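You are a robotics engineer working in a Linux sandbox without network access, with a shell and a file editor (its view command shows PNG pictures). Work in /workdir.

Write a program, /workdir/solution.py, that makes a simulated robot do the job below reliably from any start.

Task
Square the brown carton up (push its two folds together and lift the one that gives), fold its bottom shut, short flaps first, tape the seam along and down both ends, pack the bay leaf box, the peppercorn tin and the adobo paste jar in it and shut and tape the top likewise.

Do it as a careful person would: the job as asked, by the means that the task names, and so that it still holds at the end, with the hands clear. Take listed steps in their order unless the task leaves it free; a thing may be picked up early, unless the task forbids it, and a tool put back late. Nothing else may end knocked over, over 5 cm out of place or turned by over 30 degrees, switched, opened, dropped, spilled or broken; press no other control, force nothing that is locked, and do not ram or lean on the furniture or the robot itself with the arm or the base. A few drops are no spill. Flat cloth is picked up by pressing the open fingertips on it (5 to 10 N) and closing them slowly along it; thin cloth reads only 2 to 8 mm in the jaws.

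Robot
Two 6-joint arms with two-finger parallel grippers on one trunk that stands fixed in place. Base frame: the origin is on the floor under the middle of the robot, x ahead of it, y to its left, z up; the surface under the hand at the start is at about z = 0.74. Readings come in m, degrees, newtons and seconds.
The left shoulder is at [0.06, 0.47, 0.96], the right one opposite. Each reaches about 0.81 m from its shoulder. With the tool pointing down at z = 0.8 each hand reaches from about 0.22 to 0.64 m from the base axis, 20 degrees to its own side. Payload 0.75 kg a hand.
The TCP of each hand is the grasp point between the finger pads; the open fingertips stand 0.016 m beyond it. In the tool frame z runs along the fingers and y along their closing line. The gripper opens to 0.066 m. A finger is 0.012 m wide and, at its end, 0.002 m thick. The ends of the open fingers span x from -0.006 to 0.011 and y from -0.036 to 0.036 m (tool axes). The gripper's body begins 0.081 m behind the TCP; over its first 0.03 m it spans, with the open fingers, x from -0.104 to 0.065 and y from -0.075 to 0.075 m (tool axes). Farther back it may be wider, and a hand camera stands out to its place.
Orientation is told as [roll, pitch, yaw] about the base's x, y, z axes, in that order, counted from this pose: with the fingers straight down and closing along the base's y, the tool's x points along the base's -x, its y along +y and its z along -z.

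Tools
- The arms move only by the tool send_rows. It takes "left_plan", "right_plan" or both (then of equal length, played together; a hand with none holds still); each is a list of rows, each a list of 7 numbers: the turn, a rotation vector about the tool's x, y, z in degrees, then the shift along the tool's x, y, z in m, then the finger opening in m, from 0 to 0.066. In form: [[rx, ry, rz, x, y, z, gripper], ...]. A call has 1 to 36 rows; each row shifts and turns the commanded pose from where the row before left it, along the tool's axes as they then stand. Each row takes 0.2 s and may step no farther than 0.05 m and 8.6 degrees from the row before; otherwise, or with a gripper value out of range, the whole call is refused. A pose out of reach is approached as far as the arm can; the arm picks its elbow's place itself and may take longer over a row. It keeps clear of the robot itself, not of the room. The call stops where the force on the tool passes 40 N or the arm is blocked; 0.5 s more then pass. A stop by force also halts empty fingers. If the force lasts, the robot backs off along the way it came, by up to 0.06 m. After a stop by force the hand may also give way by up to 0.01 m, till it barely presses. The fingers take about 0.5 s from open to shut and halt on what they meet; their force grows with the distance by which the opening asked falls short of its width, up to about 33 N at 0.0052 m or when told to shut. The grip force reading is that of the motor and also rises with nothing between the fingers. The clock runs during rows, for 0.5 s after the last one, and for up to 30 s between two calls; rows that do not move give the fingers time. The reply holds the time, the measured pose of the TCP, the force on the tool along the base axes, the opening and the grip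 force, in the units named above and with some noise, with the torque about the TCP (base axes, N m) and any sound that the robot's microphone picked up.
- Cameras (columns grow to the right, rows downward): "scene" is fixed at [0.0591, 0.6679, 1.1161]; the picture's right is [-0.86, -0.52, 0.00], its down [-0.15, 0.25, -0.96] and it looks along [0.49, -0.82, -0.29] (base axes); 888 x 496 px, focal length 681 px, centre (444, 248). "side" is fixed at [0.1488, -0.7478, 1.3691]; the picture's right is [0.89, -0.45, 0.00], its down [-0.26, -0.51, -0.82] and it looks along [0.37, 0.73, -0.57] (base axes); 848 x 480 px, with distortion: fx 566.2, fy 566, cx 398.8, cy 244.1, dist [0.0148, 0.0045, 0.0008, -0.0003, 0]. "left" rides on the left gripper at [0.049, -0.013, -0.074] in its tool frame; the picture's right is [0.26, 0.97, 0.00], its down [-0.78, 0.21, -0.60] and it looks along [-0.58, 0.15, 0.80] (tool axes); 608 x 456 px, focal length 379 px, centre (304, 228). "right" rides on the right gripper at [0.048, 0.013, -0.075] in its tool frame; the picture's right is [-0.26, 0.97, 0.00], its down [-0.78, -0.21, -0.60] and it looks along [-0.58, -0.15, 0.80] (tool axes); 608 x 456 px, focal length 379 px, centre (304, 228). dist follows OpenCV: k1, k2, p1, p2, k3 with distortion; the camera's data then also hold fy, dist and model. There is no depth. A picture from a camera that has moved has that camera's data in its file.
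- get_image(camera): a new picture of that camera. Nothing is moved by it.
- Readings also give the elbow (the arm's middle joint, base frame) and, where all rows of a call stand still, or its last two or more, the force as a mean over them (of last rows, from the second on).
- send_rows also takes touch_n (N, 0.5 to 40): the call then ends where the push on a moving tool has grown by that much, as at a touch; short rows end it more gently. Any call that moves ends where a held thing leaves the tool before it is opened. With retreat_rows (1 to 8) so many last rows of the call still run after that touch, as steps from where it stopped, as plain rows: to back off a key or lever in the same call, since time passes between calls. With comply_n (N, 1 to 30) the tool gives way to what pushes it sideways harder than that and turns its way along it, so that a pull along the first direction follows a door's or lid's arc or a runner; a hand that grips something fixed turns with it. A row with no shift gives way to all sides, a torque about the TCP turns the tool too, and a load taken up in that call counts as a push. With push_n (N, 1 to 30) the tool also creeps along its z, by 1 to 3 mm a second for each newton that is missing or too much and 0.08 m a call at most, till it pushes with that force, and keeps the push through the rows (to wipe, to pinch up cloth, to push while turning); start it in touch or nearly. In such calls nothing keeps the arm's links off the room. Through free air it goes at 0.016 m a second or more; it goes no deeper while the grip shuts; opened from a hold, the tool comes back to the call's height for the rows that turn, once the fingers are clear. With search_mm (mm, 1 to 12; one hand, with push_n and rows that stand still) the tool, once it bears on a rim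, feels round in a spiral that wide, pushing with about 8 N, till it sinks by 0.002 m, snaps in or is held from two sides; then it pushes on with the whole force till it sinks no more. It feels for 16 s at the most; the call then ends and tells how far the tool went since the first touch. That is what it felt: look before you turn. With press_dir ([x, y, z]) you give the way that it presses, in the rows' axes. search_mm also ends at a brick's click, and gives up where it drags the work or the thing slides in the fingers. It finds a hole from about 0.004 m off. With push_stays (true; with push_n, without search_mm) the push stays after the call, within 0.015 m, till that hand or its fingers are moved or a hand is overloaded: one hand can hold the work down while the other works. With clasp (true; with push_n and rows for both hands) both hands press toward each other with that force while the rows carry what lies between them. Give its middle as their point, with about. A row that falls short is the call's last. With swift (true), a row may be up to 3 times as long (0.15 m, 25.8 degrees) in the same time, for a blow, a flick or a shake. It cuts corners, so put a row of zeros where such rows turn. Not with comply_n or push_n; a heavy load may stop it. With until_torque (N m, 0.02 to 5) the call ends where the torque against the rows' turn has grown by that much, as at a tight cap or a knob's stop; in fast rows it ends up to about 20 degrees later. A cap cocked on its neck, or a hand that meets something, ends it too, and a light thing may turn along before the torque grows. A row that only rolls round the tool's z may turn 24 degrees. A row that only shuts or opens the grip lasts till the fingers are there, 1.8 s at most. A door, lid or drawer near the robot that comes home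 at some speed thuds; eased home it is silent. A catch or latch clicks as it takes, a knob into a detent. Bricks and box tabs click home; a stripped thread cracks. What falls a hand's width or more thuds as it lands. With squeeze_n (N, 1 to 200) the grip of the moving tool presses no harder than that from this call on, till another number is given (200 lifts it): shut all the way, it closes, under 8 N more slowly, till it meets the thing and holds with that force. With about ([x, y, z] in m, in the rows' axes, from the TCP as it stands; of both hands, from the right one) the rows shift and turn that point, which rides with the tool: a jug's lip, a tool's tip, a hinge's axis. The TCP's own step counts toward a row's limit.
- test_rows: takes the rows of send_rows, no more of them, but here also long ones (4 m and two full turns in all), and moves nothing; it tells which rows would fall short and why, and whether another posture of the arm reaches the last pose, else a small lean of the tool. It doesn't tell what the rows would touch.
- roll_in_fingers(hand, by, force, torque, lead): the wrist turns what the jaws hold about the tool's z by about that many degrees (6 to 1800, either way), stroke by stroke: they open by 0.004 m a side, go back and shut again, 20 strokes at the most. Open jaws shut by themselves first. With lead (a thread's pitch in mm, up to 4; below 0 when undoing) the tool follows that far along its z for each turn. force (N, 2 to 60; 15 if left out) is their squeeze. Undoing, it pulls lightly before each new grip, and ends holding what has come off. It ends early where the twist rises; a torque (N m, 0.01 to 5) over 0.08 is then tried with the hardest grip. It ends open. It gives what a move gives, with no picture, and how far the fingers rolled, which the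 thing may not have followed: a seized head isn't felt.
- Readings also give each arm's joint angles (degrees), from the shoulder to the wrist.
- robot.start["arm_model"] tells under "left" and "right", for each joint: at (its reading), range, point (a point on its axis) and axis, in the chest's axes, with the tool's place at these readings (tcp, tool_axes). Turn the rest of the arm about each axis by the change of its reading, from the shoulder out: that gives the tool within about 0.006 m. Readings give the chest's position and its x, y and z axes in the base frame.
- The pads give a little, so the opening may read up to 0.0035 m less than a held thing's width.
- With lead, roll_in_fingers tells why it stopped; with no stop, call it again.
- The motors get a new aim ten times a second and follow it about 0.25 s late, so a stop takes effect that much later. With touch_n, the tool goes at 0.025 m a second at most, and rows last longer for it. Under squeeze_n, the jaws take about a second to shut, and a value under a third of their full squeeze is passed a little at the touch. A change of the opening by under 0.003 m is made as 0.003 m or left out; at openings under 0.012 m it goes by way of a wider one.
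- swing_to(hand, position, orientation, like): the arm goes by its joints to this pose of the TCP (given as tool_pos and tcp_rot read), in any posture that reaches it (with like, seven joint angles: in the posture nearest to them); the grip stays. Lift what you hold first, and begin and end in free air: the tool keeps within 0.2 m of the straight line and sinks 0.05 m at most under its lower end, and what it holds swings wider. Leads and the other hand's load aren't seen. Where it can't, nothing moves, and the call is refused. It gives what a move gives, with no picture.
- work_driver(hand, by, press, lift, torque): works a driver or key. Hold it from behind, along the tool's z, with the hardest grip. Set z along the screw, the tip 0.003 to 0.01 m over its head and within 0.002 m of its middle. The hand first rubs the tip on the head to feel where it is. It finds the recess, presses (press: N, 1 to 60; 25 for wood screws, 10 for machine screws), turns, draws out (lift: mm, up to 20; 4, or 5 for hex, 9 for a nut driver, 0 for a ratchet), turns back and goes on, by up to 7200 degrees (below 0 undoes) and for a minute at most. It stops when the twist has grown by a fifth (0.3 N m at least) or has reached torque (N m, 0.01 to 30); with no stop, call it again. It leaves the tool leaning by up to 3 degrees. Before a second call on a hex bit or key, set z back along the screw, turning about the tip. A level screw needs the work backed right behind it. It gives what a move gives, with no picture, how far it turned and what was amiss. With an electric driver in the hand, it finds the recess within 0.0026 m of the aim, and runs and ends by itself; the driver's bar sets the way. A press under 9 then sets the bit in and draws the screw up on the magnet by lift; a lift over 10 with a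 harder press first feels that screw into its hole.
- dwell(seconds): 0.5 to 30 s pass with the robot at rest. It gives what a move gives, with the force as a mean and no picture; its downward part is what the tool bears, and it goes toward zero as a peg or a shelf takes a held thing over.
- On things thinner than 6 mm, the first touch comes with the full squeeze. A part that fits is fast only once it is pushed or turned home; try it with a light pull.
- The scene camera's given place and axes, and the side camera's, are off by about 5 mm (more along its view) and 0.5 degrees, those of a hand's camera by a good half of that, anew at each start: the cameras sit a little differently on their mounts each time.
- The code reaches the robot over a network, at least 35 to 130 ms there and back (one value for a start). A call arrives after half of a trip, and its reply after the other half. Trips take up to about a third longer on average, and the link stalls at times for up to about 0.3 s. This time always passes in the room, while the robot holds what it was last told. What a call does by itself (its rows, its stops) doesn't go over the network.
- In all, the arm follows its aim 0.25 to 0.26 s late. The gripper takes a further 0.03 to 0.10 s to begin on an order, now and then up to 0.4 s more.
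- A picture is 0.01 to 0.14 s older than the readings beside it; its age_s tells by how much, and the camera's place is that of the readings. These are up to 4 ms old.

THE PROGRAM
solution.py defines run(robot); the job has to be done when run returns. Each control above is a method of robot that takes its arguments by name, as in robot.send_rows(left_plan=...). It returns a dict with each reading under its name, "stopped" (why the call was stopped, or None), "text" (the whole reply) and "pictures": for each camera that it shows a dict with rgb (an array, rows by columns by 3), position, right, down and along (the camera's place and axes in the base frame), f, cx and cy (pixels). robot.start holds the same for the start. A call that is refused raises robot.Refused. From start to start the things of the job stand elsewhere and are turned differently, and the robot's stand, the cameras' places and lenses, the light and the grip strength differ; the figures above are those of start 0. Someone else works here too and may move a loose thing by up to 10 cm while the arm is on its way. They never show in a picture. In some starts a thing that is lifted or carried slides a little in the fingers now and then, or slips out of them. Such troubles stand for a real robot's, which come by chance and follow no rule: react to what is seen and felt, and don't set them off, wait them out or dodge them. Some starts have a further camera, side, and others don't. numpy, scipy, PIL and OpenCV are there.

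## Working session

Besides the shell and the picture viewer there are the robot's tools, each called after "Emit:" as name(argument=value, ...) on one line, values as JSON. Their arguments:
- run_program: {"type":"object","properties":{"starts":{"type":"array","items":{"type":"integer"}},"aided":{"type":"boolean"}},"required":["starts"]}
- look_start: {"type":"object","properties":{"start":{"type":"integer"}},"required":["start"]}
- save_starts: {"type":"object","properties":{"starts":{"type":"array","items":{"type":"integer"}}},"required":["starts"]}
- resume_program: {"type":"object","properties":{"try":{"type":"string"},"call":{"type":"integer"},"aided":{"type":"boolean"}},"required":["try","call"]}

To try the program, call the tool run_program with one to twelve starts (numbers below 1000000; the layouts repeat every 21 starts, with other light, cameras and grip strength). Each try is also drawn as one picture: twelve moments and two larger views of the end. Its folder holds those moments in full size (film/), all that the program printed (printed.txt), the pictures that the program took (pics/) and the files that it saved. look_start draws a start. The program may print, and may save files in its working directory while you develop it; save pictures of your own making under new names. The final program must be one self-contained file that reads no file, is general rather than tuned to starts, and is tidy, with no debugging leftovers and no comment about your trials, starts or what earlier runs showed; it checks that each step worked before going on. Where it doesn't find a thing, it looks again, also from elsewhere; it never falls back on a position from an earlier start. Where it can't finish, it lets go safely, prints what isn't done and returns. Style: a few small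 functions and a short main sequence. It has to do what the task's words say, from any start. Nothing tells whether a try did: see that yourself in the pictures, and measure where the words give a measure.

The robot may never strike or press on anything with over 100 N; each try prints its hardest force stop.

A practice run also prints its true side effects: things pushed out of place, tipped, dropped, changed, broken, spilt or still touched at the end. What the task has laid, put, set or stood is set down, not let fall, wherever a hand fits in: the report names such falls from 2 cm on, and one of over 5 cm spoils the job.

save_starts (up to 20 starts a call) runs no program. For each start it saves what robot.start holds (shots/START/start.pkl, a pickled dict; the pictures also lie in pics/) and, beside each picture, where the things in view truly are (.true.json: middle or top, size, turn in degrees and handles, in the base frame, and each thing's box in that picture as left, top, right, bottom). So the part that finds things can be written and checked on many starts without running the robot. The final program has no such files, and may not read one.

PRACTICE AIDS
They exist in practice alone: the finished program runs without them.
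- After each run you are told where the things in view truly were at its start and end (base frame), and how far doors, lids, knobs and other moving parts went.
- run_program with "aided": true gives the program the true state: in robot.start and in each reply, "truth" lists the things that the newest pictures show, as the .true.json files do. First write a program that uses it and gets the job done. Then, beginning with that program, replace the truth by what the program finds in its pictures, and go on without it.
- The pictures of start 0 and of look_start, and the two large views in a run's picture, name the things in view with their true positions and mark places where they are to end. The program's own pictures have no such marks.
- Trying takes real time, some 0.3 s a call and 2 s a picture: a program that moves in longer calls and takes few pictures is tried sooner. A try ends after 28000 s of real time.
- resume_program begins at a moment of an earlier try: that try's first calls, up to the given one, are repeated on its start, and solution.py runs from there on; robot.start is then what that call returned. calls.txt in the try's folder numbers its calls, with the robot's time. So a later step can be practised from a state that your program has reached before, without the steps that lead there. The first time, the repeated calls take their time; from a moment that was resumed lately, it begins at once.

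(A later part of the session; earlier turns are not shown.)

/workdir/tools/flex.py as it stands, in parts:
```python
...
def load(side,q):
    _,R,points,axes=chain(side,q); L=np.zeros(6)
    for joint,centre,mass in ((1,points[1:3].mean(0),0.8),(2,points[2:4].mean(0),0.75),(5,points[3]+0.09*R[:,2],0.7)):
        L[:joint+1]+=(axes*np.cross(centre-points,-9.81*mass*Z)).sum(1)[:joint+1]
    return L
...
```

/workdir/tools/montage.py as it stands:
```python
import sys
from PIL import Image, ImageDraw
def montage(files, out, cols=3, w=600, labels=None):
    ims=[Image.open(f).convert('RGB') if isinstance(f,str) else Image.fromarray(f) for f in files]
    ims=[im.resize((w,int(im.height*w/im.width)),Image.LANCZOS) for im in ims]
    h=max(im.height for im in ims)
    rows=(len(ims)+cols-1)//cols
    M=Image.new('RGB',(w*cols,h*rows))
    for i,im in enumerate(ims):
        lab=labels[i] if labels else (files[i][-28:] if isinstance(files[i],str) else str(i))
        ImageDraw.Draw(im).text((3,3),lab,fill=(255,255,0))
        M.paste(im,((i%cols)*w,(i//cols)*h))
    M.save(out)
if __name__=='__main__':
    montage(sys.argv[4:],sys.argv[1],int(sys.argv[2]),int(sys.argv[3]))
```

```bash
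cd /workdir && ./lq 069 'zzz' >/dev/null; for s in 316 318 320 323 324 326 327 329 335; do echo "== $s"; sed -n '/CHECKPOINT upend/,$p' runs/069_start$s/log.txt | grep -E "left off|\] back|\] out|left ready|\] held|TROUBLE|\] top|rolled|site|stop|saw carton" | sed -e 's/ o0//g; s/ t [-0-9/]* \([0-9]\)/ \1/; s/F[-0-9/]* //g; s/ in hand.*//; s/inv\/[-0-9]*\/[-0-9.]*\///g' | cut -c1-150 | head -24; done
```

```text
== 316
    site [ 0.406 -0.185] -98 cost 0.0 {} present 0.1
[142] left off t=274 l:e1/2/-2 r:e-1/3/-3 o30 w 92.1 b 42/82/0/0 331/-182/866 -99/90
[145] back t=286 l:e-1/2/-1 r:e1/-1/-0 o30 w 89.8 b 42/69/0/0 330/-183/866 -98/90
[149] back t=303 l:e-2/3/2 r:e1/-1/-2 o30 w 89.3 b 70/69/0/0 332/-178/866 -98/90
      saw carton [ 0.41  -0.183] -96.8 err [2 6] 0.9   w 89.3 | 66/66/-3/4 0.70 64.8k | 1/0/-2/4 0.67 55.7k
[181] out t=345 l:e1/-1/1 r:e0/-1/0 o30 w 88.6 b 88/85/41/1 334/-175/866 -98/90
      saw carton [ 0.409 -0.182] -97.0 err [-1  6] 1.2   w 88.6 | 87/87/39/3 0.82 68.0k | 64/66/9/4 0.68 66.1k
[204] left ready t=379 l:e0/1/-1 o66 r:e1/-2/-0 w 89.3 b 90/90/39/90 346/-178/866 -99/90
[206] held t=385 l:e5/0/-3 o66 r:e1/-2/-0 w 89.3 b 90/90/90/90 346/-178/866 -99/90
[207] out t=388 l:e5/-0/-3 o66 r:e-1/-1/0 w 89.4 b 90/90/90/53 338/-177/866 -99/90
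      saw carton [ 0.412 -0.183] -97.9 err [-1  7] 1.6   w 89.3 | 90/90/89/90 0.80 32.1k | 87/87/52/52 0.84 32.0k | 87/87/30/15 0.57 31.0k
[241] top [ 0.094 -0.003  0.011] t=439 l:e3/-1/-4 o66 r:e1/3/-9 o22 w 89.3 b 90/90/90/53 338/-177/866 -99/90 | 366/-320/1083 175/51
[242] rolled t=443 l:e3/-1/-4 o66 r:e-2/3/-11 o22 w 89.3 b 90/90/90/53 338/-177/866 -99/90 | 381/-208/1080 175/51
      saw carton [ 0.415 -0.175] -100.7 err [-2  7] 1.4   w 89.2 | 90/90/89/91 0.81 58.2k | 87/87/50/53 0.87 59.8k
TROUBLE the tape does not hold the flaps @ ['tape_end']
      saw carton [ 0.416 -0.174] -100.7 err [-2  7] 1.4   w 89.2 | 87/87/52/52 0.82 60.7k
    site [ 0.406 -0.185] -98 cost 0.0 {} present 1.9
[278] left ready t=510 l:e-0/1/0 o66 r:e1/-3/0 w 89.2 b 90/90/53/90 346/-166/866 -103/90
[280] held t=516 l:e4/1/-4 o66 r:e1/-3/0 w 89.3 b 90/90/90/90 346/-166/866 -103/90
[281] out t=519 l:e3/0/-4 o66 r:e-0/-1/1 w 89.3 b 90/90/90/53 341/-165/866 -103/90
      saw carton [ 0.414 -0.176] -101.5 err [-2  7] 1.2   w 89.3 | 90/90/89/89 0.83 33.0k | 87/87/34/53 0.85 33.1k | 87/87/33/14 0.63 32.6k
TROUBLE the long flaps are not shut @ ['tape_end', 'shut']
      saw carton [ 0.417 -0.176] -102.2 err [-2  7] 1.7   w 89.3 | 87/87/52/53 0.86 59.6k
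    site [ 0.406 -0.185] -98 cost 0.0 {} present 2.0
== 318
    site [ 0.406 -0.185] -98 cost 0.0 {} present 0.3
[113] left off t=230 l:e1/1/-0 r:e-1/2/-2 o30 w 90.7 b 43/82/0/0 329/-177/866 -98/90
[116] back t=242 l:e-1/2/-0 r:e0/-2/0 o30 w 90.2 b 43/69/0/0 329/-180/866 -98/90
[120] back t=259 l:e-2/2/2 r:e0/-2/-2 o30 w 89.2 b 73/69/0/0 332/-181/866 -98/90
      saw carton [ 0.415 -0.195] -98.2 err [ 8 -2] 0.2   w 89.2 | 66/66/-3/4 0.60 68.1k | 5/7/-3/4 0.63 62.4k
[152] out t=300 l:e-0/0/-1 r:e-1/1/-1 o30 w 88.0 b 88/85/49/1 333/-179/866 -99/90
      saw carton [ 0.413 -0.194] -99.2 err [5 0] 0.0   w 88.0 | 87/87/52/3 0.72 71.6k | 66/64/10/3 0.63 69.8k
[175] left ready t=335 l:e-1/-1/-1 o66 r:e2/-1/1 w 89.6 b 90/90/48/90 340/-181/866 -101/90
[177] held t=341 l:e4/-2/1 o66 r:e2/-1/1 w 89.6 b 90/90/90/90 340/-181/866 -101/90
[178] out t=344 l:e5/-2/1 o66 r:e-0/-1/1 w 89.6 b 90/90/90/89 340/-181/866 -101/90
      saw carton [ 0.418 -0.197] -100.5 err [ 3 -1] 0.3   w 89.6 | 90/90/92/89 0.87 34.0k | 87/87/36/50 0.83 33.7k | 87/87/35/-3 0.65 29.6k
[210] top [ 0.095 -0.004  0.011] t=389 l:e6/-2/1 o66 r:e-0/3/-8 o22 w 89.5 b 90/90/90/89 340/-181/866 -101/90 | 360/-325/1083 174/50
[211] rolled t=394 l:e6/-2/1 o66 r:e-1/5/-11 o22 w 89.5 b 90/90/90/89 340/-181/866 -101/90 | 380/-212/1080 174/50
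      saw carton [ 0.414 -0.187] -106.1 err [4 0] 0.6   w 88.9 | 90/90/91/53 0.83 60.0k | 87/87/56/52 0.91 60.9k
TROUBLE the tape does not hold the flaps @ ['tape_end']
      saw carton [ 0.414 -0.188] -105.9 err [ 4 -1] 0.7   w 88.9 | 87/87/57/52 0.90 62.3k
    site [ 0.406 -0.185] -98 cost 0.0 {} present 9.7
TROUBLE the left hand cannot reach [ 0.484 -0.059  0.889] @ ['tape_end', 'shut', 'bring', 'tumble', 'go', 'move', 'row', 'solve']
      saw carton [ 0.414 -0.187] -106.1 err [4 0] 0.6   w 88.9 | 87/87/56/52 0.89 60.2k | 87/87/56/52 0.89 60.2k
    site [ 0.406 -0.185] -98 cost 0.0 {} present 10.4
TROUBLE the left hand cannot reach [ 0.486 -0.052  0.889] @ ['tape_end', 'shut', 'bring', 'tumble', 'go', 'move', 'row', 'solve']
      saw carton [ 0.414 -0.187] -106.0 err [4 0] 0.6   w 88.9 | 87/87/56/52 0.86 60.4k | 87/87/56/52 0.86 60.4k
    site [ 0.406 -0.185] -98 cost 0.0 {} present 10.1
TROUBLE the left hand cannot reach [ 0.484 -0.058  0.889] @ ['tape_end', 'shut', 'bring', 'tumble', 'go', 'move', 'row', 'solve']
== 320
    site [ 0.406 -0.185] -98 cost 0.0 {} present 0.1
[145] left off t=262 l:e0/0/-1 r:e-1/3/-2 o30 w 90.6 b 41/82/0/0 333/-183/866 -99/90
[148] back t=274 l:e-2/1/1 r:e-1/-2/-1 o30 w 89.2 b 41/68/0/0 332/-187/866 -98/90
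[152] back t=291 l:e-3/2/2 r:e-0/-1/-1 o30 w 89.2 b 71/68/0/0 334/-184/866 -98/90
      saw carton [ 0.411 -0.198] -98.1 err [ 1 -1] 0.4   w 89.2 | 66/66/-2/3 0.70 68.3k | 2/-0/-2/3 0.68 62.1k
[182] out t=333 l:e-1/-0/1 r:e1/-2/2 o30 w 88.1 b 88/85/48/1 334/-183/866 -100/90
      saw carton [ 0.408 -0.198] -99.8 err [-2  1] 0.0   w 88.1 | 87/87/50/2 0.76 68.4k | 64/65/11/3 0.69 66.7k
[207] left ready t=371 l:e0/-0/1 o66 r:e-1/-2/-0 w 89.4 b 90/90/48/90 339/-188/866 -101/90
[209] held t=377 l:e3/-0/-1 o66 r:e-0/-2/-1 w 89.4 b 90/90/90/90 339/-188/866 -101/90
[210] out t=380 l:e3/-1/-1 o66 r:e-1/-1/5 w 89.4 b 90/90/90/53 331/-187/866 -101/90
      saw carton [ 0.404 -0.202] -100.9 err [-2  1] 0.5   w 89.4 | 90/90/91/89 0.85 33.0k | 87/87/36/52 0.86 32.9k | 87/87/44/1 0.61 28.5k
[242] top [0.097 0.002 0.022] t=430 l:e3/-1/-1 o66 r:e0/-1/3 o22 w 89.5 b 90/90/90/55 332/-187/866 -101/90 | 374/-344/1075 -97/90
[243] rolled t=435 l:e14/6/-1 o66 r:e11/-21/-5 o32 J-2/0/1/-2/1/-6 w 92.5 b 90/90/90/65 330/-175/874 -104/90 | 397/-278/1083 -114/75
      saw carton [ 0.405 -0.188] -105.6 err [-2  1] 0.5   w 90.1 | 90/90/90/54 0.79 59.8k | 87/87/54/52 0.90 60.8k
TROUBLE the tape does not hold the flaps @ ['tape_end']
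      saw carton [ 0.405 -0.188] -105.7 err [-2  1] 0.4   w 90.1 | 87/87/55/52 0.84 61.5k
    site [ 0.406 -0.185] -98 cost 0.0 {} present 5.1
      saw carton [ 0.404 -0.187] -97.8 err [-3  0] 0.4   w 89.9 | 87/87/53/52 0.85 59.2k | 87/87/53/52 0.85 59.2k
[296] left ready t=532 l:e0/1/1 o66 r:e1/-6/-0 w 89.9 b 90/90/53/90 329/-176/866 -101/90
[298] held t=538 l:e2/-0/-1 o66 r:e2/-6/-0 w 89.9 b 90/90/90/90 330/-176/866 -101/90
[299] out t=541 l:e2/-0/-1 o66 r:e-0/-2/4 w 89.9 b 90/90/90/53 324/-175/866 -101/90
      saw carton [ 0.397 -0.189] -100.3 err [-2  1] 0.5   w 89.9 | 90/90/90/90 0.81 32.4k | 87/87/39/54 0.85 32.5k | 87/87/34/0 0.56 27.9k
TROUBLE the long flaps are not shut @ ['tape_end', 'shut']
      saw carton [ 0.4   -0.189] -101.3 err [-2  1] 0.3   w 89.8 | 87/87/55/52 0.84 59.0k
== 323
    site [ 0.406 -0.185] -98 cost 0.0 {} present 0.1
[161] left off t=278 l:e-2/3/-2 r:e-2/4/-3 o30 w 92.4 b 43/81/-1/-1 333/-180/866 -99/90
[164] back t=289 l:e-3/4/0 r:e1/2/-2 o30 w 90.5 b 43/68/-1/-1 331/-181/866 -99/90
[168] back t=306 l:e-4/4/3 r:e0/3/-3 o30 w 89.1 b 73/68/-1/-1 333/-181/866 -99/90
      saw carton [ 0.41  -0.194] -98.7 err [1 0] -0.0   w 89.1 | 66/66/-3/2 0.73 71.5k | 5/0/-2/2 0.75 64.2k
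[200] out t=349 l:e3/1/1 r:e3/-0/1 o30 w 87.9 b 88/85/48/2 334/-179/866 -100/90
      saw carton [ 0.408 -0.194] -100.2 err [-2  2] -0.2   w 87.9 | 87/87/49/3 0.83 71.7k | 66/66/-0/4 0.57 66.8k
[223] left ready t=385 l:e0/1/-1 o66 r:e-2/-2/-1 w 89.5 b 90/90/46/90 340/-186/866 -101/90
[225] held t=391 l:e3/-2/-1 o66 r:e-2/-2/-2 w 89.5 b 90/90/90/90 340/-186/866 -101/90
[226] out t=394 l:e3/-2/-1 o66 r:e-1/0/3 w 89.5 b 90/90/90/53 333/-185/866 -101/90
      saw carton [ 0.407 -0.199] -101.2 err [-2  1] 0.4   w 89.5 | 90/90/90/89 0.82 34.9k | 87/87/64/51 0.88 35.3k | 87/87/48/1 0.59 30.6k
TROUBLE the long flaps are not shut @ ['tape_end', 'shut']
      saw carton [ 0.41  -0.198] -101.9 err [-2  2] 0.2   w 89.4 | 87/87/55/52 0.93 63.3k
    site [ 0.406 -0.185] -98 cost 0.0 {} present 3.3
[250] left ready t=437 l:e-0/-0/1 o66 r:e-2/-2/-1 w 89.6 b 90/90/53/90 341/-184/866 -105/90
[252] held t=443 l:e1/-3/-1 o66 r:e-2/-2/-1 w 89.6 b 90/90/90/90 341/-184/866 -105/90
[253] out t=446 l:e2/-2/-1 o66 r:e-3/-0/2 w 89.6 b 90/90/90/53 335/-182/866 -105/90
      saw carton [ 0.408 -0.201] -104.3 err [-2  1] 0.4   w 89.6 | 90/90/91/90 0.84 34.6k | 87/87/47/51 0.85 34.8k | 87/87/42/1 0.61 30.7k
TROUBLE the long flaps are not shut @ ['tape_end', 'shut']
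      saw carton [ 0.41 -0.2 ] -104.7 err [-2  2] 0.4   w 89.6 | 87/87/56/53 0.92 61.4k
    site [ 0.406 -0.185] -98 cost 0.0 {} present 10.1
TROUBLE the left hand cannot reach [ 0.475 -0.076  0.889] @ ['tape_end', 'shut', 'bring', 'tumble', 'go', 'move', 'row', 'solve']
      saw carton [ 0.41 -0.2 ] -104.7 err [-2  2] 0.3   w 89.6 | 87/87/54/53 0.86 63.3k | 87/87/54/52 0.86 63.3k
    site [ 0.406 -0.185] -98 cost 0.0 {} present 10.8
== 324
    site [ 0.387 -0.206] -101 cost 0.6 {} present 0.9
[152] left off t=272 l:e1/0/-0 r:e-1/1/-2 o30 w 91.1 b 40/81/0/0 307/-195/866 -102/90
[155] back t=284 l:e-1/2/1 r:e-0/-1/-2 o30 w 90.3 b 40/68/0/0 306/-198/866 -102/90
[159] back t=301 l:e-2/2/3 r:e1/-2/-1 o30 w 89.9 b 70/68/0/0 307/-193/866 -102/90
      saw carton [ 0.385 -0.212] -101.1 err [ 2 -3] 0.5   w 89.9 | 66/66/-0/2 0.75 70.0k | 4/0/-0/2 0.79 61.9k
[191] out t=342 l:e1/-0/-0 r:e1/-1/-0 o30 w 88.7 b 88/85/42/1 306/-194/866 -102/90
      saw carton [ 0.383 -0.214] -101.3 err [ 2 -3] 0.6   w 88.7 | 87/87/41/3 0.88 70.1k | 66/66/1/4 0.62 65.2k
[216] left ready t=378 l:e-2/-0/0 o66 r:e-2/-0/-0 w 89.4 b 90/90/41/90 317/-198/866 -103/90
[218] held t=384 l:e3/-1/-2 o66 r:e-2/-1/-0 w 89.4 b 90/90/90/90 317/-198/866 -103/90
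[219] out t=386 l:e4/-0/-1 o66 r:e-1/-1/-2 w 89.4 b 90/90/90/86 317/-198/866 -103/90
      saw carton [ 0.393 -0.22 ] -102.2 err [ 1 -4] 0.9   w 89.4 | 90/90/90/90 0.85 33.3k | 87/87/67/48 0.86 32.5k | 87/87/41/-1 0.63 29.5k
[247] top [0.095 0.004 0.022] t=428 l:e4/-1/-2 o66 r:e2/1/3 o22 w 89.3 b 90/90/90/53 312/-197/866 -103/90 | 362/-359/1073 -90/92
[248] rolled t=432 l:e14/5/-1 o66 r:e11/-18/-7 o33 J-2/1/1/-2/1/-7 w 92.4 b 90/90/90/69 308/-187/872 -107/90 | 388/-292/1079 -111/76
      saw carton [ 0.387 -0.203] -108.8 err [ 1 -3] 1.1   w 90.5 | 90/90/91/153 0.78 54.7k | 87/87/53/44 0.82 56.2k
TROUBLE the tape does not hold the flaps @ ['tape_end']
      saw carton [ 0.387 -0.203] -108.5 err [ 1 -3] 1.4   w 90.5 | 87/87/53/44 0.87 60.9k
    site [ 0.387 -0.206] -101 cost 0.6 {} present 12.3
TROUBLE the left hand cannot reach [ 0.465 -0.071  0.889] @ ['tape_end', 'shut', 'bring', 'tumble', 'go', 'move', 'row', 'solve']
      saw carton [ 0.386 -0.202] -108.3 err [ 0 -2] 1.6   w 90.5 | 87/87/54/42 0.86 62.0k | 87/87/54/42 0.86 62.0k
    site [ 0.387 -0.206] -101 cost 0.6 {} present 11.1
TROUBLE the left hand cannot reach [ 0.462 -0.077  0.889] @ ['tape_end', 'shut', 'bring', 'tumble', 'go', 'move', 'row', 'solve']
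      saw carton [ 0.386 -0.203] -108.5 err [ 0 -3] 1.4   w 90.5 | 87/87/53/43 0.88 59.7k | 87/87/53/43 0.88 59.7k
    site [ 0.387 -0.206] -101 cost 0.6 {} present 11.9
TROUBLE the left hand cannot reach [ 0.464 -0.071  0.889] @ ['tape_end', 'shut', 'bring', 'tumble', 'go', 'move', 'row', 'solve']
== 326
    site [ 0.406 -0.185] -98 cost 0.0 {} present 0.0
[148] left off t=267 l:e-0/2/2 r:e-3/3/-3 o30 w 89.7 b 39/81/0/0 339/-176/866 -98/90
[151] back t=279 l:e-2/3/4 r:e0/1/-1 o30 w 89.3 b 39/68/0/0 339/-179/866 -98/90
[155] back t=296 l:e-3/3/6 r:e-0/2/-1 o30 w 88.7 b 69/68/0/0 341/-173/866 -98/90
      saw carton [ 0.409 -0.187] -97.7 err [-8 -2] -0.0   w 88.7 | 66/66/-2/3 0.77 66.3k | 6/0/-2/3 0.76 58.4k
[187] out t=337 l:e-1/-1/-0 r:e-1/3/-1 o30 w 88.2 b 88/85/46/1 341/-172/866 -98/90
      saw carton [ 0.407 -0.185] -97.9 err [-10   0] -0.2   w 88.2 | 87/87/47/2 0.79 70.2k | 64/65/11/3 0.72 68.6k
[209] left ready t=371 l:e0/0/-0 o66 r:e-3/-2/-1 w 89.6 b 90/90/45/90 348/-178/866 -99/90
[211] held t=377 l:e3/-1/-3 o66 r:e-2/-2/-1 w 89.6 b 90/90/90/90 348/-178/866 -99/90
[212] out t=379 l:e3/-1/-3 o66 r:e-1/-0/3 w 89.6 b 90/90/90/53 341/-176/866 -99/90
      saw carton [ 0.405 -0.189] -98.2 err [-11   0] 0.7   w 89.6 | 90/90/90/89 0.82 32.3k | 87/87/34/51 0.87 32.2k | 87/87/32/-8 0.63 27.3k
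[246] top [ 0.095 -0.     0.017] t=426 l:e4/-2/-3 o66 r:e-0/-0/-2 o22 w 89.6 b 90/90/90/53 340/-176/866 -99/90 | 387/-327/1075 -170/81
[247] rolled t=431 l:e4/-2/-3 o66 r:e0/-0/-2 o22 w 89.6 b 90/90/90/53 340/-176/866 -99/90 | 404/-215/1075 -167/82
      saw carton [ 0.408 -0.178] -102.0 err [-11   0] 0.4   w 89.5 | 90/90/89/67 0.73 56.1k | 87/87/54/52 0.82 57.7k
TROUBLE the tape does not hold the flaps @ ['tape_end']
      saw carton [ 0.408 -0.178] -102.0 err [-11   0] 0.4   w 89.5 | 87/87/55/52 0.81 60.9k
    site [ 0.406 -0.185] -98 cost 0.0 {} present 0.3
[285] left ready t=490 l:e0/1/2 o66 r:e0/-3/-1 w 89.6 b 90/90/53/90 349/-162/866 -105/90
[287] held t=496 l:e5/-0/-2 o66 r:e1/-3/-1 w 89.6 b 90/90/90/90 349/-162/866 -105/90
[288] out t=499 l:e4/-0/-3 o66 r:e1/-1/3 w 89.6 b 90/90/90/53 344/-160/866 -105/90
      saw carton [ 0.406 -0.181] -104.9 err [-12   0] 0.1   w 89.6 | 90/90/89/89 0.87 33.0k | 87/87/52/52 0.88 32.9k | 87/87/34/-4 0.66 29.1k
[319] top [0.09  0.001 0.02 ] t=544 l:e5/1/-3 o66 r:e1/3/0 o22 w 89.6 b 90/90/90/53 344/-160/866 -105/90 | 374/-311/1074 -179/81
[320] rolled t=548 l:e5/0/-3 o66 r:e-0/1/-0 o22 w 89.6 b 90/90/90/53 344/-160/866 -105/90 | 402/-203/1074 -180/80
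      saw carton [ 0.412 -0.174] -107.3 err [-11   0] 0.4   w 89.5 | 90/90/89/87 0.69 57.3k | 87/87/55/52 0.83 58.8k
== 327
    site [ 0.406 -0.185] -98 cost 0.0 {} present 0.0
[175] left off t=318 l:e0/4/1 r:e-1/3/-1 o30 w 90.6 b 40/80/0/0 328/-181/866 -97/90
[178] back t=330 l:e-2/6/1 r:e2/-1/-2 o30 w 89.8 b 40/68/0/0 327/-184/866 -96/90
[182] back t=347 l:e-3/6/4 r:e-1/1/-1 o30 w 89.9 b 70/68/0/0 329/-184/866 -97/90
      saw carton [ 0.408 -0.194] -96.9 err [ 2 -2] -0.3   w 89.9 | 66/66/-1/3 0.74 66.1k | 3/-7/-1/3 0.72 59.4k
[214] out t=392 l:e-2/-0/1 r:e-2/1/0 o30 w 88.8 b 88/85/45/1 328/-181/866 -98/90
      saw carton [ 0.405 -0.193] -98.0 err [ 1 -1] -0.3   w 88.8 | 87/87/45/3 0.82 69.8k | 66/66/0/4 0.57 65.1k
[238] left ready t=429 l:e0/1/0 o66 r:e1/1/-0 w 89.6 b 90/90/45/90 338/-182/866 -99/90
[240] held t=435 l:e6/-1/-2 o66 r:e1/1/-1 w 89.7 b 90/90/90/90 338/-182/866 -99/90
[241] out t=438 l:e6/-1/-2 o66 r:e-0/1/4 w 89.6 b 90/90/90/88 338/-182/866 -99/90
      saw carton [ 0.414 -0.195] -98.9 err [ 0 -1] -0.1   w 89.6 | 90/90/90/90 0.81 33.4k | 87/87/50/49 0.83 33.2k | 87/87/50/18 0.79 33.4k
TROUBLE the long flaps are not shut @ ['tape_end', 'shut']
      saw carton [ 0.413 -0.194] -100.1 err [ 1 -1] -0.1   w 89.6 | 87/87/51/9 0.65 55.1k
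    site [ 0.406 -0.185] -98 cost 0.0 {} present 0.7
[270] left ready t=486 l:e1/-1/-0 o66 r:e-3/1/-0 w 89.8 b 90/90/88/90 360/-170/866 -110/90
[272] held t=492 l:e4/-2/-1 o66 r:e-2/0/-1 w 89.8 b 90/90/88/90 360/-170/866 -110/90
[273] out t=495 l:e5/-1/-0 o66 r:e-3/2/3 w 89.2 b 89/89/84/52 363/-171/866 -109/90
      saw carton [ 0.436 -0.197] -108.9 err [0 0] -0.1   w 89.2 | 90/90/88/90 0.84 32.7k | 87/87/51/53 0.86 32.6k | 87/87/44/-0 0.68 30.3k
[308] top [0.093 0.005 0.022] t=545 l:e5/-1/-1 o66 r:e3/0/2 o22 w 89.3 b 90/90/90/45 363/-171/866 -109/90 | 391/-328/1074 -160/86
[309] rolled t=550 l:e5/-1/-1 o66 r:e2/-4/2 o22 w 89.3 b 90/90/90/44 363/-171/866 -109/90 | 426/-225/1074 -160/86
      saw carton [ 0.439 -0.189] -111.8 err [0 0] 0.3   w 89.2 | 90/90/90/61 0.82 58.1k | 87/87/55/44 0.93 59.7k
TROUBLE the tape does not hold the flaps @ ['tape_end']
      saw carton [ 0.439 -0.19 ] -111.7 err [0 0] 0.4   w 89.2 | 87/87/53/44 0.91 60.2k
    site [ 0.406 -0.185] -98 cost 0.0 {} present 125.8
== 329
    site [ 0.406 -0.185] -98 cost 0.0 {} present 0.1
[169] left off t=304 l:e3/0/-2 r:e-2/3/-2 o30 w 89.7 b 40/82/0/0 331/-177/866 -95/90
[172] back t=316 l:e1/1/-0 r:e-3/-2/1 o30 w 89.3 b 40/69/0/0 330/-181/866 -95/90
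[176] back t=333 l:e0/2/2 r:e-2/-1/0 o30 w 88.8 b 70/69/0/0 331/-175/866 -95/90
      saw carton [ 0.406 -0.187] -95.7 err [-2 -4] -0.9   w 88.8 | 66/66/-2/3 0.79 65.6k | 7/-0/-2/3 0.73 56.8k
[207] out t=372 l:e-0/0/-1 r:e-3/1/2 o30 w 87.9 b 88/84/43/1 331/-172/866 -96/90
      saw carton [ 0.403 -0.188] -96.9 err [-5 -6] -1.0   w 87.9 | 87/87/41/2 0.79 67.7k | 66/66/0/1 0.57 62.7k
[230] left ready t=407 l:e1/-0/-1 o66 r:e-1/-1/0 w 89.3 b 90/90/40/90 342/-174/866 -97/90
[232] held t=413 l:e4/-0/-3 o66 r:e-1/-1/0 w 89.3 b 90/90/90/90 342/-174/866 -97/90
[233] out t=416 l:e4/-0/-4 o66 r:e-2/0/4 w 89.3 b 90/90/90/86 341/-174/866 -97/90
      saw carton [ 0.412 -0.188] -97.9 err [-6 -4] -0.5   w 89.3 | 90/90/90/87 0.83 35.2k | 87/87/67/54 0.78 34.7k | 87/87/46/0 0.63 30.5k
[264] top [ 0.097 -0.001  0.015] t=461 l:e5/0/-3 o66 r:e-0/-1/-5 o22 w 89.3 b 90/90/90/85 341/-174/866 -97/90 | 371/-322/1087 176/51
[265] rolled t=466 l:e5/0/-3 o66 r:e-1/2/-11 o22 w 89.3 b 90/90/90/85 341/-174/866 -97/90 | 384/-206/1081 176/51
      saw carton [ 0.411 -0.18 ] -101.2 err [-4 -3] -0.6   w 89.1 | 90/90/89/59 0.84 61.1k | 87/87/54/52 0.94 62.3k
TROUBLE the tape does not hold the flaps @ ['tape_end']
      saw carton [ 0.41  -0.181] -101.1 err [-5 -4] -0.5   w 89.1 | 87/87/53/52 0.93 62.6k
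    site [ 0.406 -0.185] -98 cost 0.0 {} present 0.8
[302] left ready t=531 l:e-1/-0/-0 o66 r:e0/-3/1 w 89.1 b 90/90/53/90 342/-165/866 -102/90
[304] held t=537 l:e4/0/-3 o66 r:e1/-3/1 w 89.1 b 90/90/90/90 343/-165/866 -102/90
[305] out t=540 l:e4/0/-3 o66 r:e-1/-1/2 w 89.1 b 90/90/90/53 337/-164/866 -102/90
      saw carton [ 0.408 -0.183] -102.2 err [-5 -2] -0.6   w 89.1 | 90/90/89/88 0.83 35.3k | 87/87/48/52 0.86 35.3k | 87/87/35/0 0.60 30.6k
[339] top [ 0.093 -0.001  0.012] t=588 l:e3/-1/-4 o66 r:e2/2/-7 o22 w 89.1 b 90/90/90/53 337/-164/866 -102/90 | 358/-308/1086 173/49
[340] rolled t=593 l:e3/-1/-4 o66 r:e2/3/-10 o22 w 89.1 b 90/90/90/53 337/-164/866 -102/90 | 380/-197/1084 173/49
      saw carton [ 0.411 -0.177] -104.6 err [-5 -3] -0.6   w 89.1 | 90/90/49/87 0.81 59.7k | 87/87/53/52 0.89 60.5k
== 335
    site [ 0.406 -0.185] -98 cost 0.0 {} present 0.6
[113] left off t=212 l:e2/-1/1 r:e-1/5/-1 o30 w 90.1 b 44/80/0/0 329/-179/866 -98/90
[116] back t=224 l:e1/-0/2 r:e-0/1/4 o30 w 89.3 b 44/67/0/0 328/-184/866 -97/90
[120] back t=240 l:e-1/0/4 r:e-2/-0/1 o30 w 89.1 b 70/67/0/0 329/-180/866 -97/90
      saw carton [ 0.419 -0.195] -98.0 err [14 -4] -0.8   w 89.1 | 66/66/-3/4 0.77 66.9k | 4/0/-3/4 0.73 60.0k
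[154] out t=284 l:e-1/1/0 r:e3/0/1 o30 w 88.5 b 88/85/46/1 331/-182/866 -97/90
      saw carton [ 0.417 -0.195] -97.9 err [10 -2] -0.5   w 88.5 | 87/87/45/3 0.90 68.8k | 65/62/10/3 0.78 67.1k
[179] left ready t=320 l:e-2/-0/0 o66 r:e-2/-1/0 w 89.6 b 90/90/45/90 344/-186/866 -98/90
[181] held t=326 l:e2/-2/-0 o66 r:e-2/-1/0 w 89.6 b 90/90/90/90 344/-186/866 -98/90
[182] out t=329 l:e2/-2/-0 o66 r:e-1/-1/1 w 89.6 b 90/90/90/89 344/-186/866 -98/90
      saw carton [ 0.429 -0.203] -98.5 err [ 9 -5] -0.3   w 89.6 | 90/90/90/89 0.84 32.5k | 87/87/50/52 0.74 31.5k | 87/87/43/-1 0.62 27.9k
[217] top [ 0.095 -0.003  0.013] t=382 l:e2/-2/-0 o66 r:e0/0/-7 o22 w 89.5 b 90/90/90/89 344/-186/866 -98/90 | 382/-336/1077 178/65
[218] rolled t=386 l:e2/-2/-0 o66 r:e-3/3/-9 o22 w 89.5 b 90/90/90/89 344/-186/866 -98/90 | 395/-222/1075 179/65
      saw carton [ 0.43  -0.194] -103.3 err [10  0] -0.4   w 87.4 | 90/90/88/88 0.83 57.3k | 87/87/55/52 0.92 58.7k
TROUBLE the tape does not hold the flaps @ ['tape_end']
      saw carton [ 0.429 -0.196] -103.1 err [ 9 -2] -0.2   w 87.4 | 87/87/54/53 0.93 60.6k
    site [ 0.406 -0.185] -98 cost 0.0 {} present 15.9
TROUBLE the left hand cannot reach [ 0.494 -0.057  0.889] @ ['tape_end', 'shut', 'bring', 'tumble', 'go', 'move', 'row', 'solve']
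      saw carton [ 0.43  -0.196] -103.2 err [10 -2] -0.2   w 87.4 | 87/87/54/52 0.94 58.9k | 87/87/54/52 0.94 58.9k
    site [ 0.406 -0.185] -98 cost 0.0 {} present 17.3
TROUBLE the left hand cannot reach [ 0.495 -0.057  0.889] @ ['tape_end', 'shut', 'bring', 'tumble', 'go', 'move', 'row', 'solve']
      saw carton [ 0.43  -0.196] -103.2 err [10 -2] -0.3   w 87.4 | 87/87/54/52 0.92 58.7k | 87/87/54/52 0.91 58.7k
    site [ 0.406 -0.185] -98 cost 0.0 {} present 17.5
TROUBLE the left hand cannot reach [ 0.495 -0.058  0.889] @ ['tape_end', 'shut', 'bring', 'tumble', 'go', 'move', 'row', 'solve']
```

```bash
cd /workdir && grep -l "left the tool\|leaves the tool\|left the" runs/0[5-6]*/log.txt | head; for d in runs/069_start332 $(ls -d runs/*_start130); do echo == $d; grep -B6 -A8 -m1 "TROUBLE" $d/log.txt | sed -e 's/ w 2.0 b [-0-9/]* t [-0-9/]*//' | cut -c1-220; done; grep -h "lifted" runs/06[5-9]*/log.txt | sed -e 's/.*| //' | awk '{print $2}' | tr '\n' ' '
```

```text
runs/068_start130/log.txt
runs/069_start332/log.txt
== runs/069_start332
    site [ 0.337 -0.643] 14 cost 0.3 {} 
      saw tape gun [ 0.337 -0.598] 13.7 err [-9 -3] -1.3  share 0.78 views 2
      saw tape gun [ 0.338 -0.596] 14.1 err [-8 -1] -0.9  share 0.74 views 1
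[59] shut t=112 l:e0/3/1 F5/-0/1 o66 r:e-0/0/-1 F-3/1/4 o22 327/-218/742 -91/0 | 346/-593/769 14/0 in hand -57/17/-2 
[61] lifted t=116 l:e0/3/1 F4/-2/-0 o66 r:e-1/-1/-1 F2/-0/-10 o22 327/-218/742 -91/0 | 389/-583/956 15/6 in hand -58/18/3 
    call 66 stopped in row 3 (right hand): the held thing left the tool; the commanded pose is now the measured one
TROUBLE stopped in row 3 (right hand): the held thing left the tool; the commanded pose is now the measured one @ ['make_room', 'lay_gun', 'lay_gun_down', 'go', 'move']
    site [ 0.408 -0.184] -92 cost 7.9 {2: 5.3} present 16.1
    site [ 0.406 -0.185] -98 cost 0.0 {} 
    site [ 0.41 -0.18] -98 cost 0.0 {} 
    site [ 0.406 -0.185] -98 cost 0.0 {} 
    site [ 0.391 -0.181] -97 cost 0.2 {} 
    site [ 0.436 -0.225] -100 cost 3.2 {0: 1.0} 
    site [ 0.337 -0.68 ] 13 cost 0.7 {} 
    site [ 0.337 -0.68 ] 13 cost 0.0 {} 
== runs/068_start130
25/39 -2/41 1/4 -1/41 0/40 -9/2 15/36 -1/40 0/37 25/40 -2/41 -10/41 -10/40 0/3 -1/41 0/40 0/3 -11/1 -20/3 -21/38 -1/40 4/41 3/42 16/25 15/30 -5/34 -7/35 16/13 13/3 13/2 15/4 8/40 7/41 15/6 -19/3 
```

```bash
cd /workdir && python3 tools/montage.py view/a.png 3 600 $(ls runs/069_start332/pics/*right.png | sed -n '13,18p') $(ls runs/069_start332/pics/*right.png | tail -3); ls runs/069_start332/pics/*right.png | sed -n '13,18p'
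```

```text
runs/069_start332/pics/070_right.png
runs/069_start332/pics/078_right.png
runs/069_start332/pics/089_right.png
runs/069_start332/pics/091_right.png
runs/069_start332/pics/103_right.png
runs/069_start332/pics/105_right.png
```

View /workdir/view/a.png

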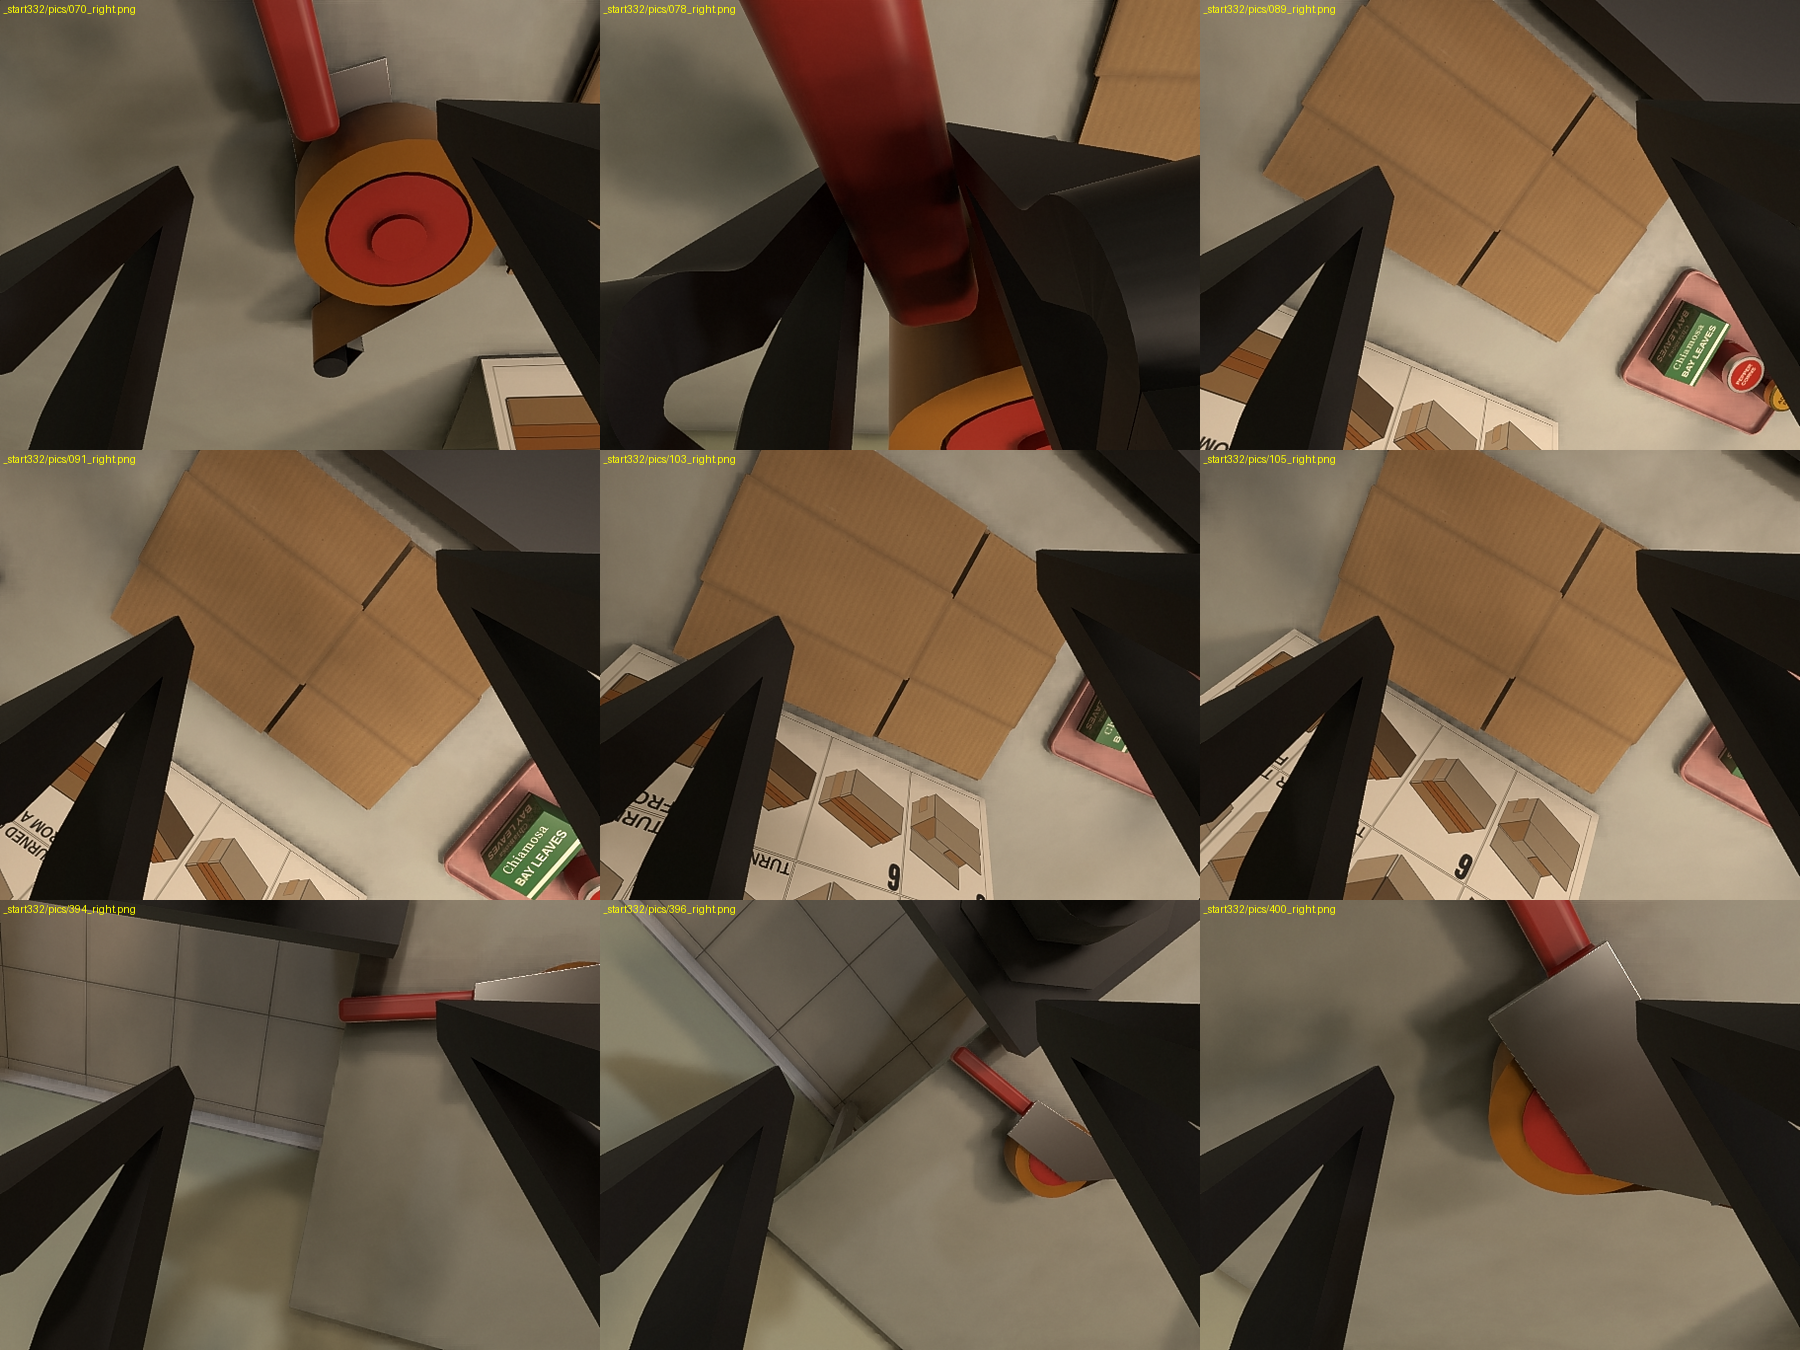

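```bash
cd /workdir && grep -B8 -A6 -m1 "left the" runs/068_start130/log.txt | sed -e 's/ w 2.0 b [-0-9/]* t [-0-9/]*//' | cut -c1-200; python3 - <<'E'
import pickle
for r,lo,hi in (('068_start130',55,75),('069_start332',59,80)):
    L=pickle.load(open(f'/workdir/runs/{r}/log.pkl','rb'))
    print(r)
    for e in L:
        if lo<=e['call']<=hi:
            g=[t for t in e['rep'].get('truth',[]) if 'gun' in t['name']]
            R=e['rep']
            print(e['call'],e['name'],R.get('t'),R.get('right_tool_pos'),R.get('right_opening'),R.get('right_gripper_force'),R.get('heard'),g and (g[0]['centre'],g[0]['yaw'],g[0]['tilt']))
E
grep -n "gun" runs/069_start332/printed.txt | head
```

```text
    site [ 0.41 -0.18] -98 cost 0.0 {}
    site [ 0.41  -0.188] -98 cost 0.0 {}
    site [ 0.526 -0.653] 0 cost 1.1 {}
    site [ 0.526 -0.566] 0 cost 0.2 {}
      saw tape gun [ 0.526 -0.551] 0.1 err [-1 -2] -0.9  share 0.76 views 2
      saw tape gun [ 0.525 -0.551] 0.9 err [-2 -2] -0.1  share 0.71 views 1
[62] shut t=117 l:e-2/1/-1 F4/-1/0 o66 r:e-1/-0/-0 F7/-1/-2 o22 532/-163/742 -94/0 | 527/-548/769 1/0 in hand -50/21/0 
[64] lifted t=122 l:e-2/1/-1 F3/-1/0 o66 r:e-3/0/2 F4/-1/-10 o22 532/-163/742 -94/0 | 564/-547/919 0/37 in hand -44/20/44 
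    call 67 stopped in row 3 (right hand): the held thing left the tool; the commanded pose is now the measured one
FAILED
  File "solution.py", line 1569, in lay_gun
  File "solution.py", line 1197, in lay_gun_down
  File "solution.py", line 356, in go
  File "solution.py", line 352, in move
    raise Trouble(reply['stopped'])
068_start130
55 send_rows 109.9 [0.4797, -0.5679, 0.8074] 0.05 0.0 None ([0.527, -0.549, 0.769], 1.0, 0)
56 send_rows 110.8 [0.4819, -0.5666, 0.8113] 0.05 0.1 None ([0.527, -0.549, 0.769], 1.0, 0)
57 send_rows 111.6 [0.4794, -0.5659, 0.8075] 0.05 0.0 None ([0.527, -0.549, 0.769], 1.0, 0)
58 send_rows 113.1 [0.4801, -0.5677, 0.7675] 0.05 0.0 None ([0.527, -0.549, 0.769], 1.0, 0)
59 send_rows 113.9 [0.4807, -0.5707, 0.7706] 0.05 0.0 None ([0.527, -0.549, 0.769], 1.0, 0)
60 send_rows 114.9 [0.4829, -0.567, 0.7702] 0.05 0.0 None ([0.527, -0.549, 0.769], 1.0, 0)
61 send_rows 115.7 [0.4805, -0.5688, 0.7696] 0.05 0.0 None ([0.527, -0.549, 0.769], 1.0, 0)
62 send_rows 117.2 [0.4798, -0.569, 0.7696] 0.0216 33.1 None ([0.527, -0.548, 0.769], 1.0, 0)
63 send_rows 119.8 [0.5247, -0.5654, 0.8945] 0.022 32.8 None ([0.566, -0.547, 0.85], 0.0, 37)
64 send_rows 121.5 [0.5232, -0.5649, 0.9636] 0.0216 32.6 None ([0.564, -0.547, 0.919], 0.0, 37)
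65 get_image None None None None None ([0.564, -0.547, 0.919], 0.0, 37)
66 send_rows 122.8 [0.5337, -0.6711, 0.9779] 0.0216 33.0 None ([0.575, -0.652, 0.934], -1.0, 37)
67 send_rows 124.8 [0.5373, -0.6713, 0.9342] 0.0 24.5 None ([0.457, -0.698, 0.769], -17.0, 0)
069_start332
59 send_rows 112.3 [0.3032, -0.6269, 0.7673] 0.0216 33.2 None ([0.346, -0.593, 0.769], 14.0, 0)
60 send_rows 114.8 [0.3447, -0.6153, 0.8879] 0.0216 33.0 None ([0.387, -0.582, 0.884], 15.0, 5)
61 send_rows 116.4 [0.3463, -0.6158, 0.9598] 0.0216 32.9 None ([0.389, -0.583, 0.956], 15.0, 6)
62 get_image None None None None None ([0.389, -0.583, 0.956], 15.0, 6)
63 send_rows 117.6 [0.3517, -0.6986, 0.9721] 0.0216 33.4 None ([0.395, -0.665, 0.968], 14.0, 6)
64 send_rows 118.8 [0.3531, -0.6997, 0.9231] 0.0216 33.2 None ([0.397, -0.666, 0.919], 14.0, 5)
65 send_rows 119.5 [0.3546, -0.6975, 0.9202] 0.0216 33.2 None ([0.399, -0.665, 0.917], 13.0, 5)
66 send_rows 121.1 [0.3572, -0.6981, 0.9041] 0.0 22.4 None ([0.418, -0.762, 0.767], 38.0, 175)
67 send_rows 123.8 [0.3576, -0.6977, 1.0545] 0.0 22.6 None ([0.418, -0.763, 0.767], 37.0, 176)
68 swing_to 124.6 [0.3578, -0.6976, 1.0552] 0.0 22.7 None ([0.417, -0.762, 0.767], 37.0, 176)
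69 swing_to 125.4 [0.3574, -0.6977, 1.0564] 0.0 22.8 None ([0.417, -0.761, 0.767], 37.0, 175)
70 send_rows 130.0 [0.3281, -0.3479, 1.0482] 0.0656 0.0 None []
71 get_image None None None None None []
72 send_rows 131.2 [0.2694, -0.2624, 1.0453] 0.0656 0.0 None []
73 get_image None None None None None []
74 send_rows 134.2 [0.3183, -0.2912, 0.8374] 0.0656 0.0 None []
75 send_rows 135.1 [0.3173, -0.2916, 0.7821] 0.0656 0.0 None []
76 send_rows 135.9 [0.3226, -0.2882, 0.7823] 0.0656 0.0 None []
77 send_rows 136.6 [0.3203, -0.2907, 0.7829] 0.0656 0.0 None []
78 send_rows 138.2 [0.3199, -0.2921, 0.7686] 0.066 0.4 None []
79 send_rows 141.3 [0.4084, -0.2516, 0.7684] 0.0648 0.0 None []
80 send_rows 142.1 [0.4109, -0.2499, 0.7686] 0.0648 0.3 None []
```

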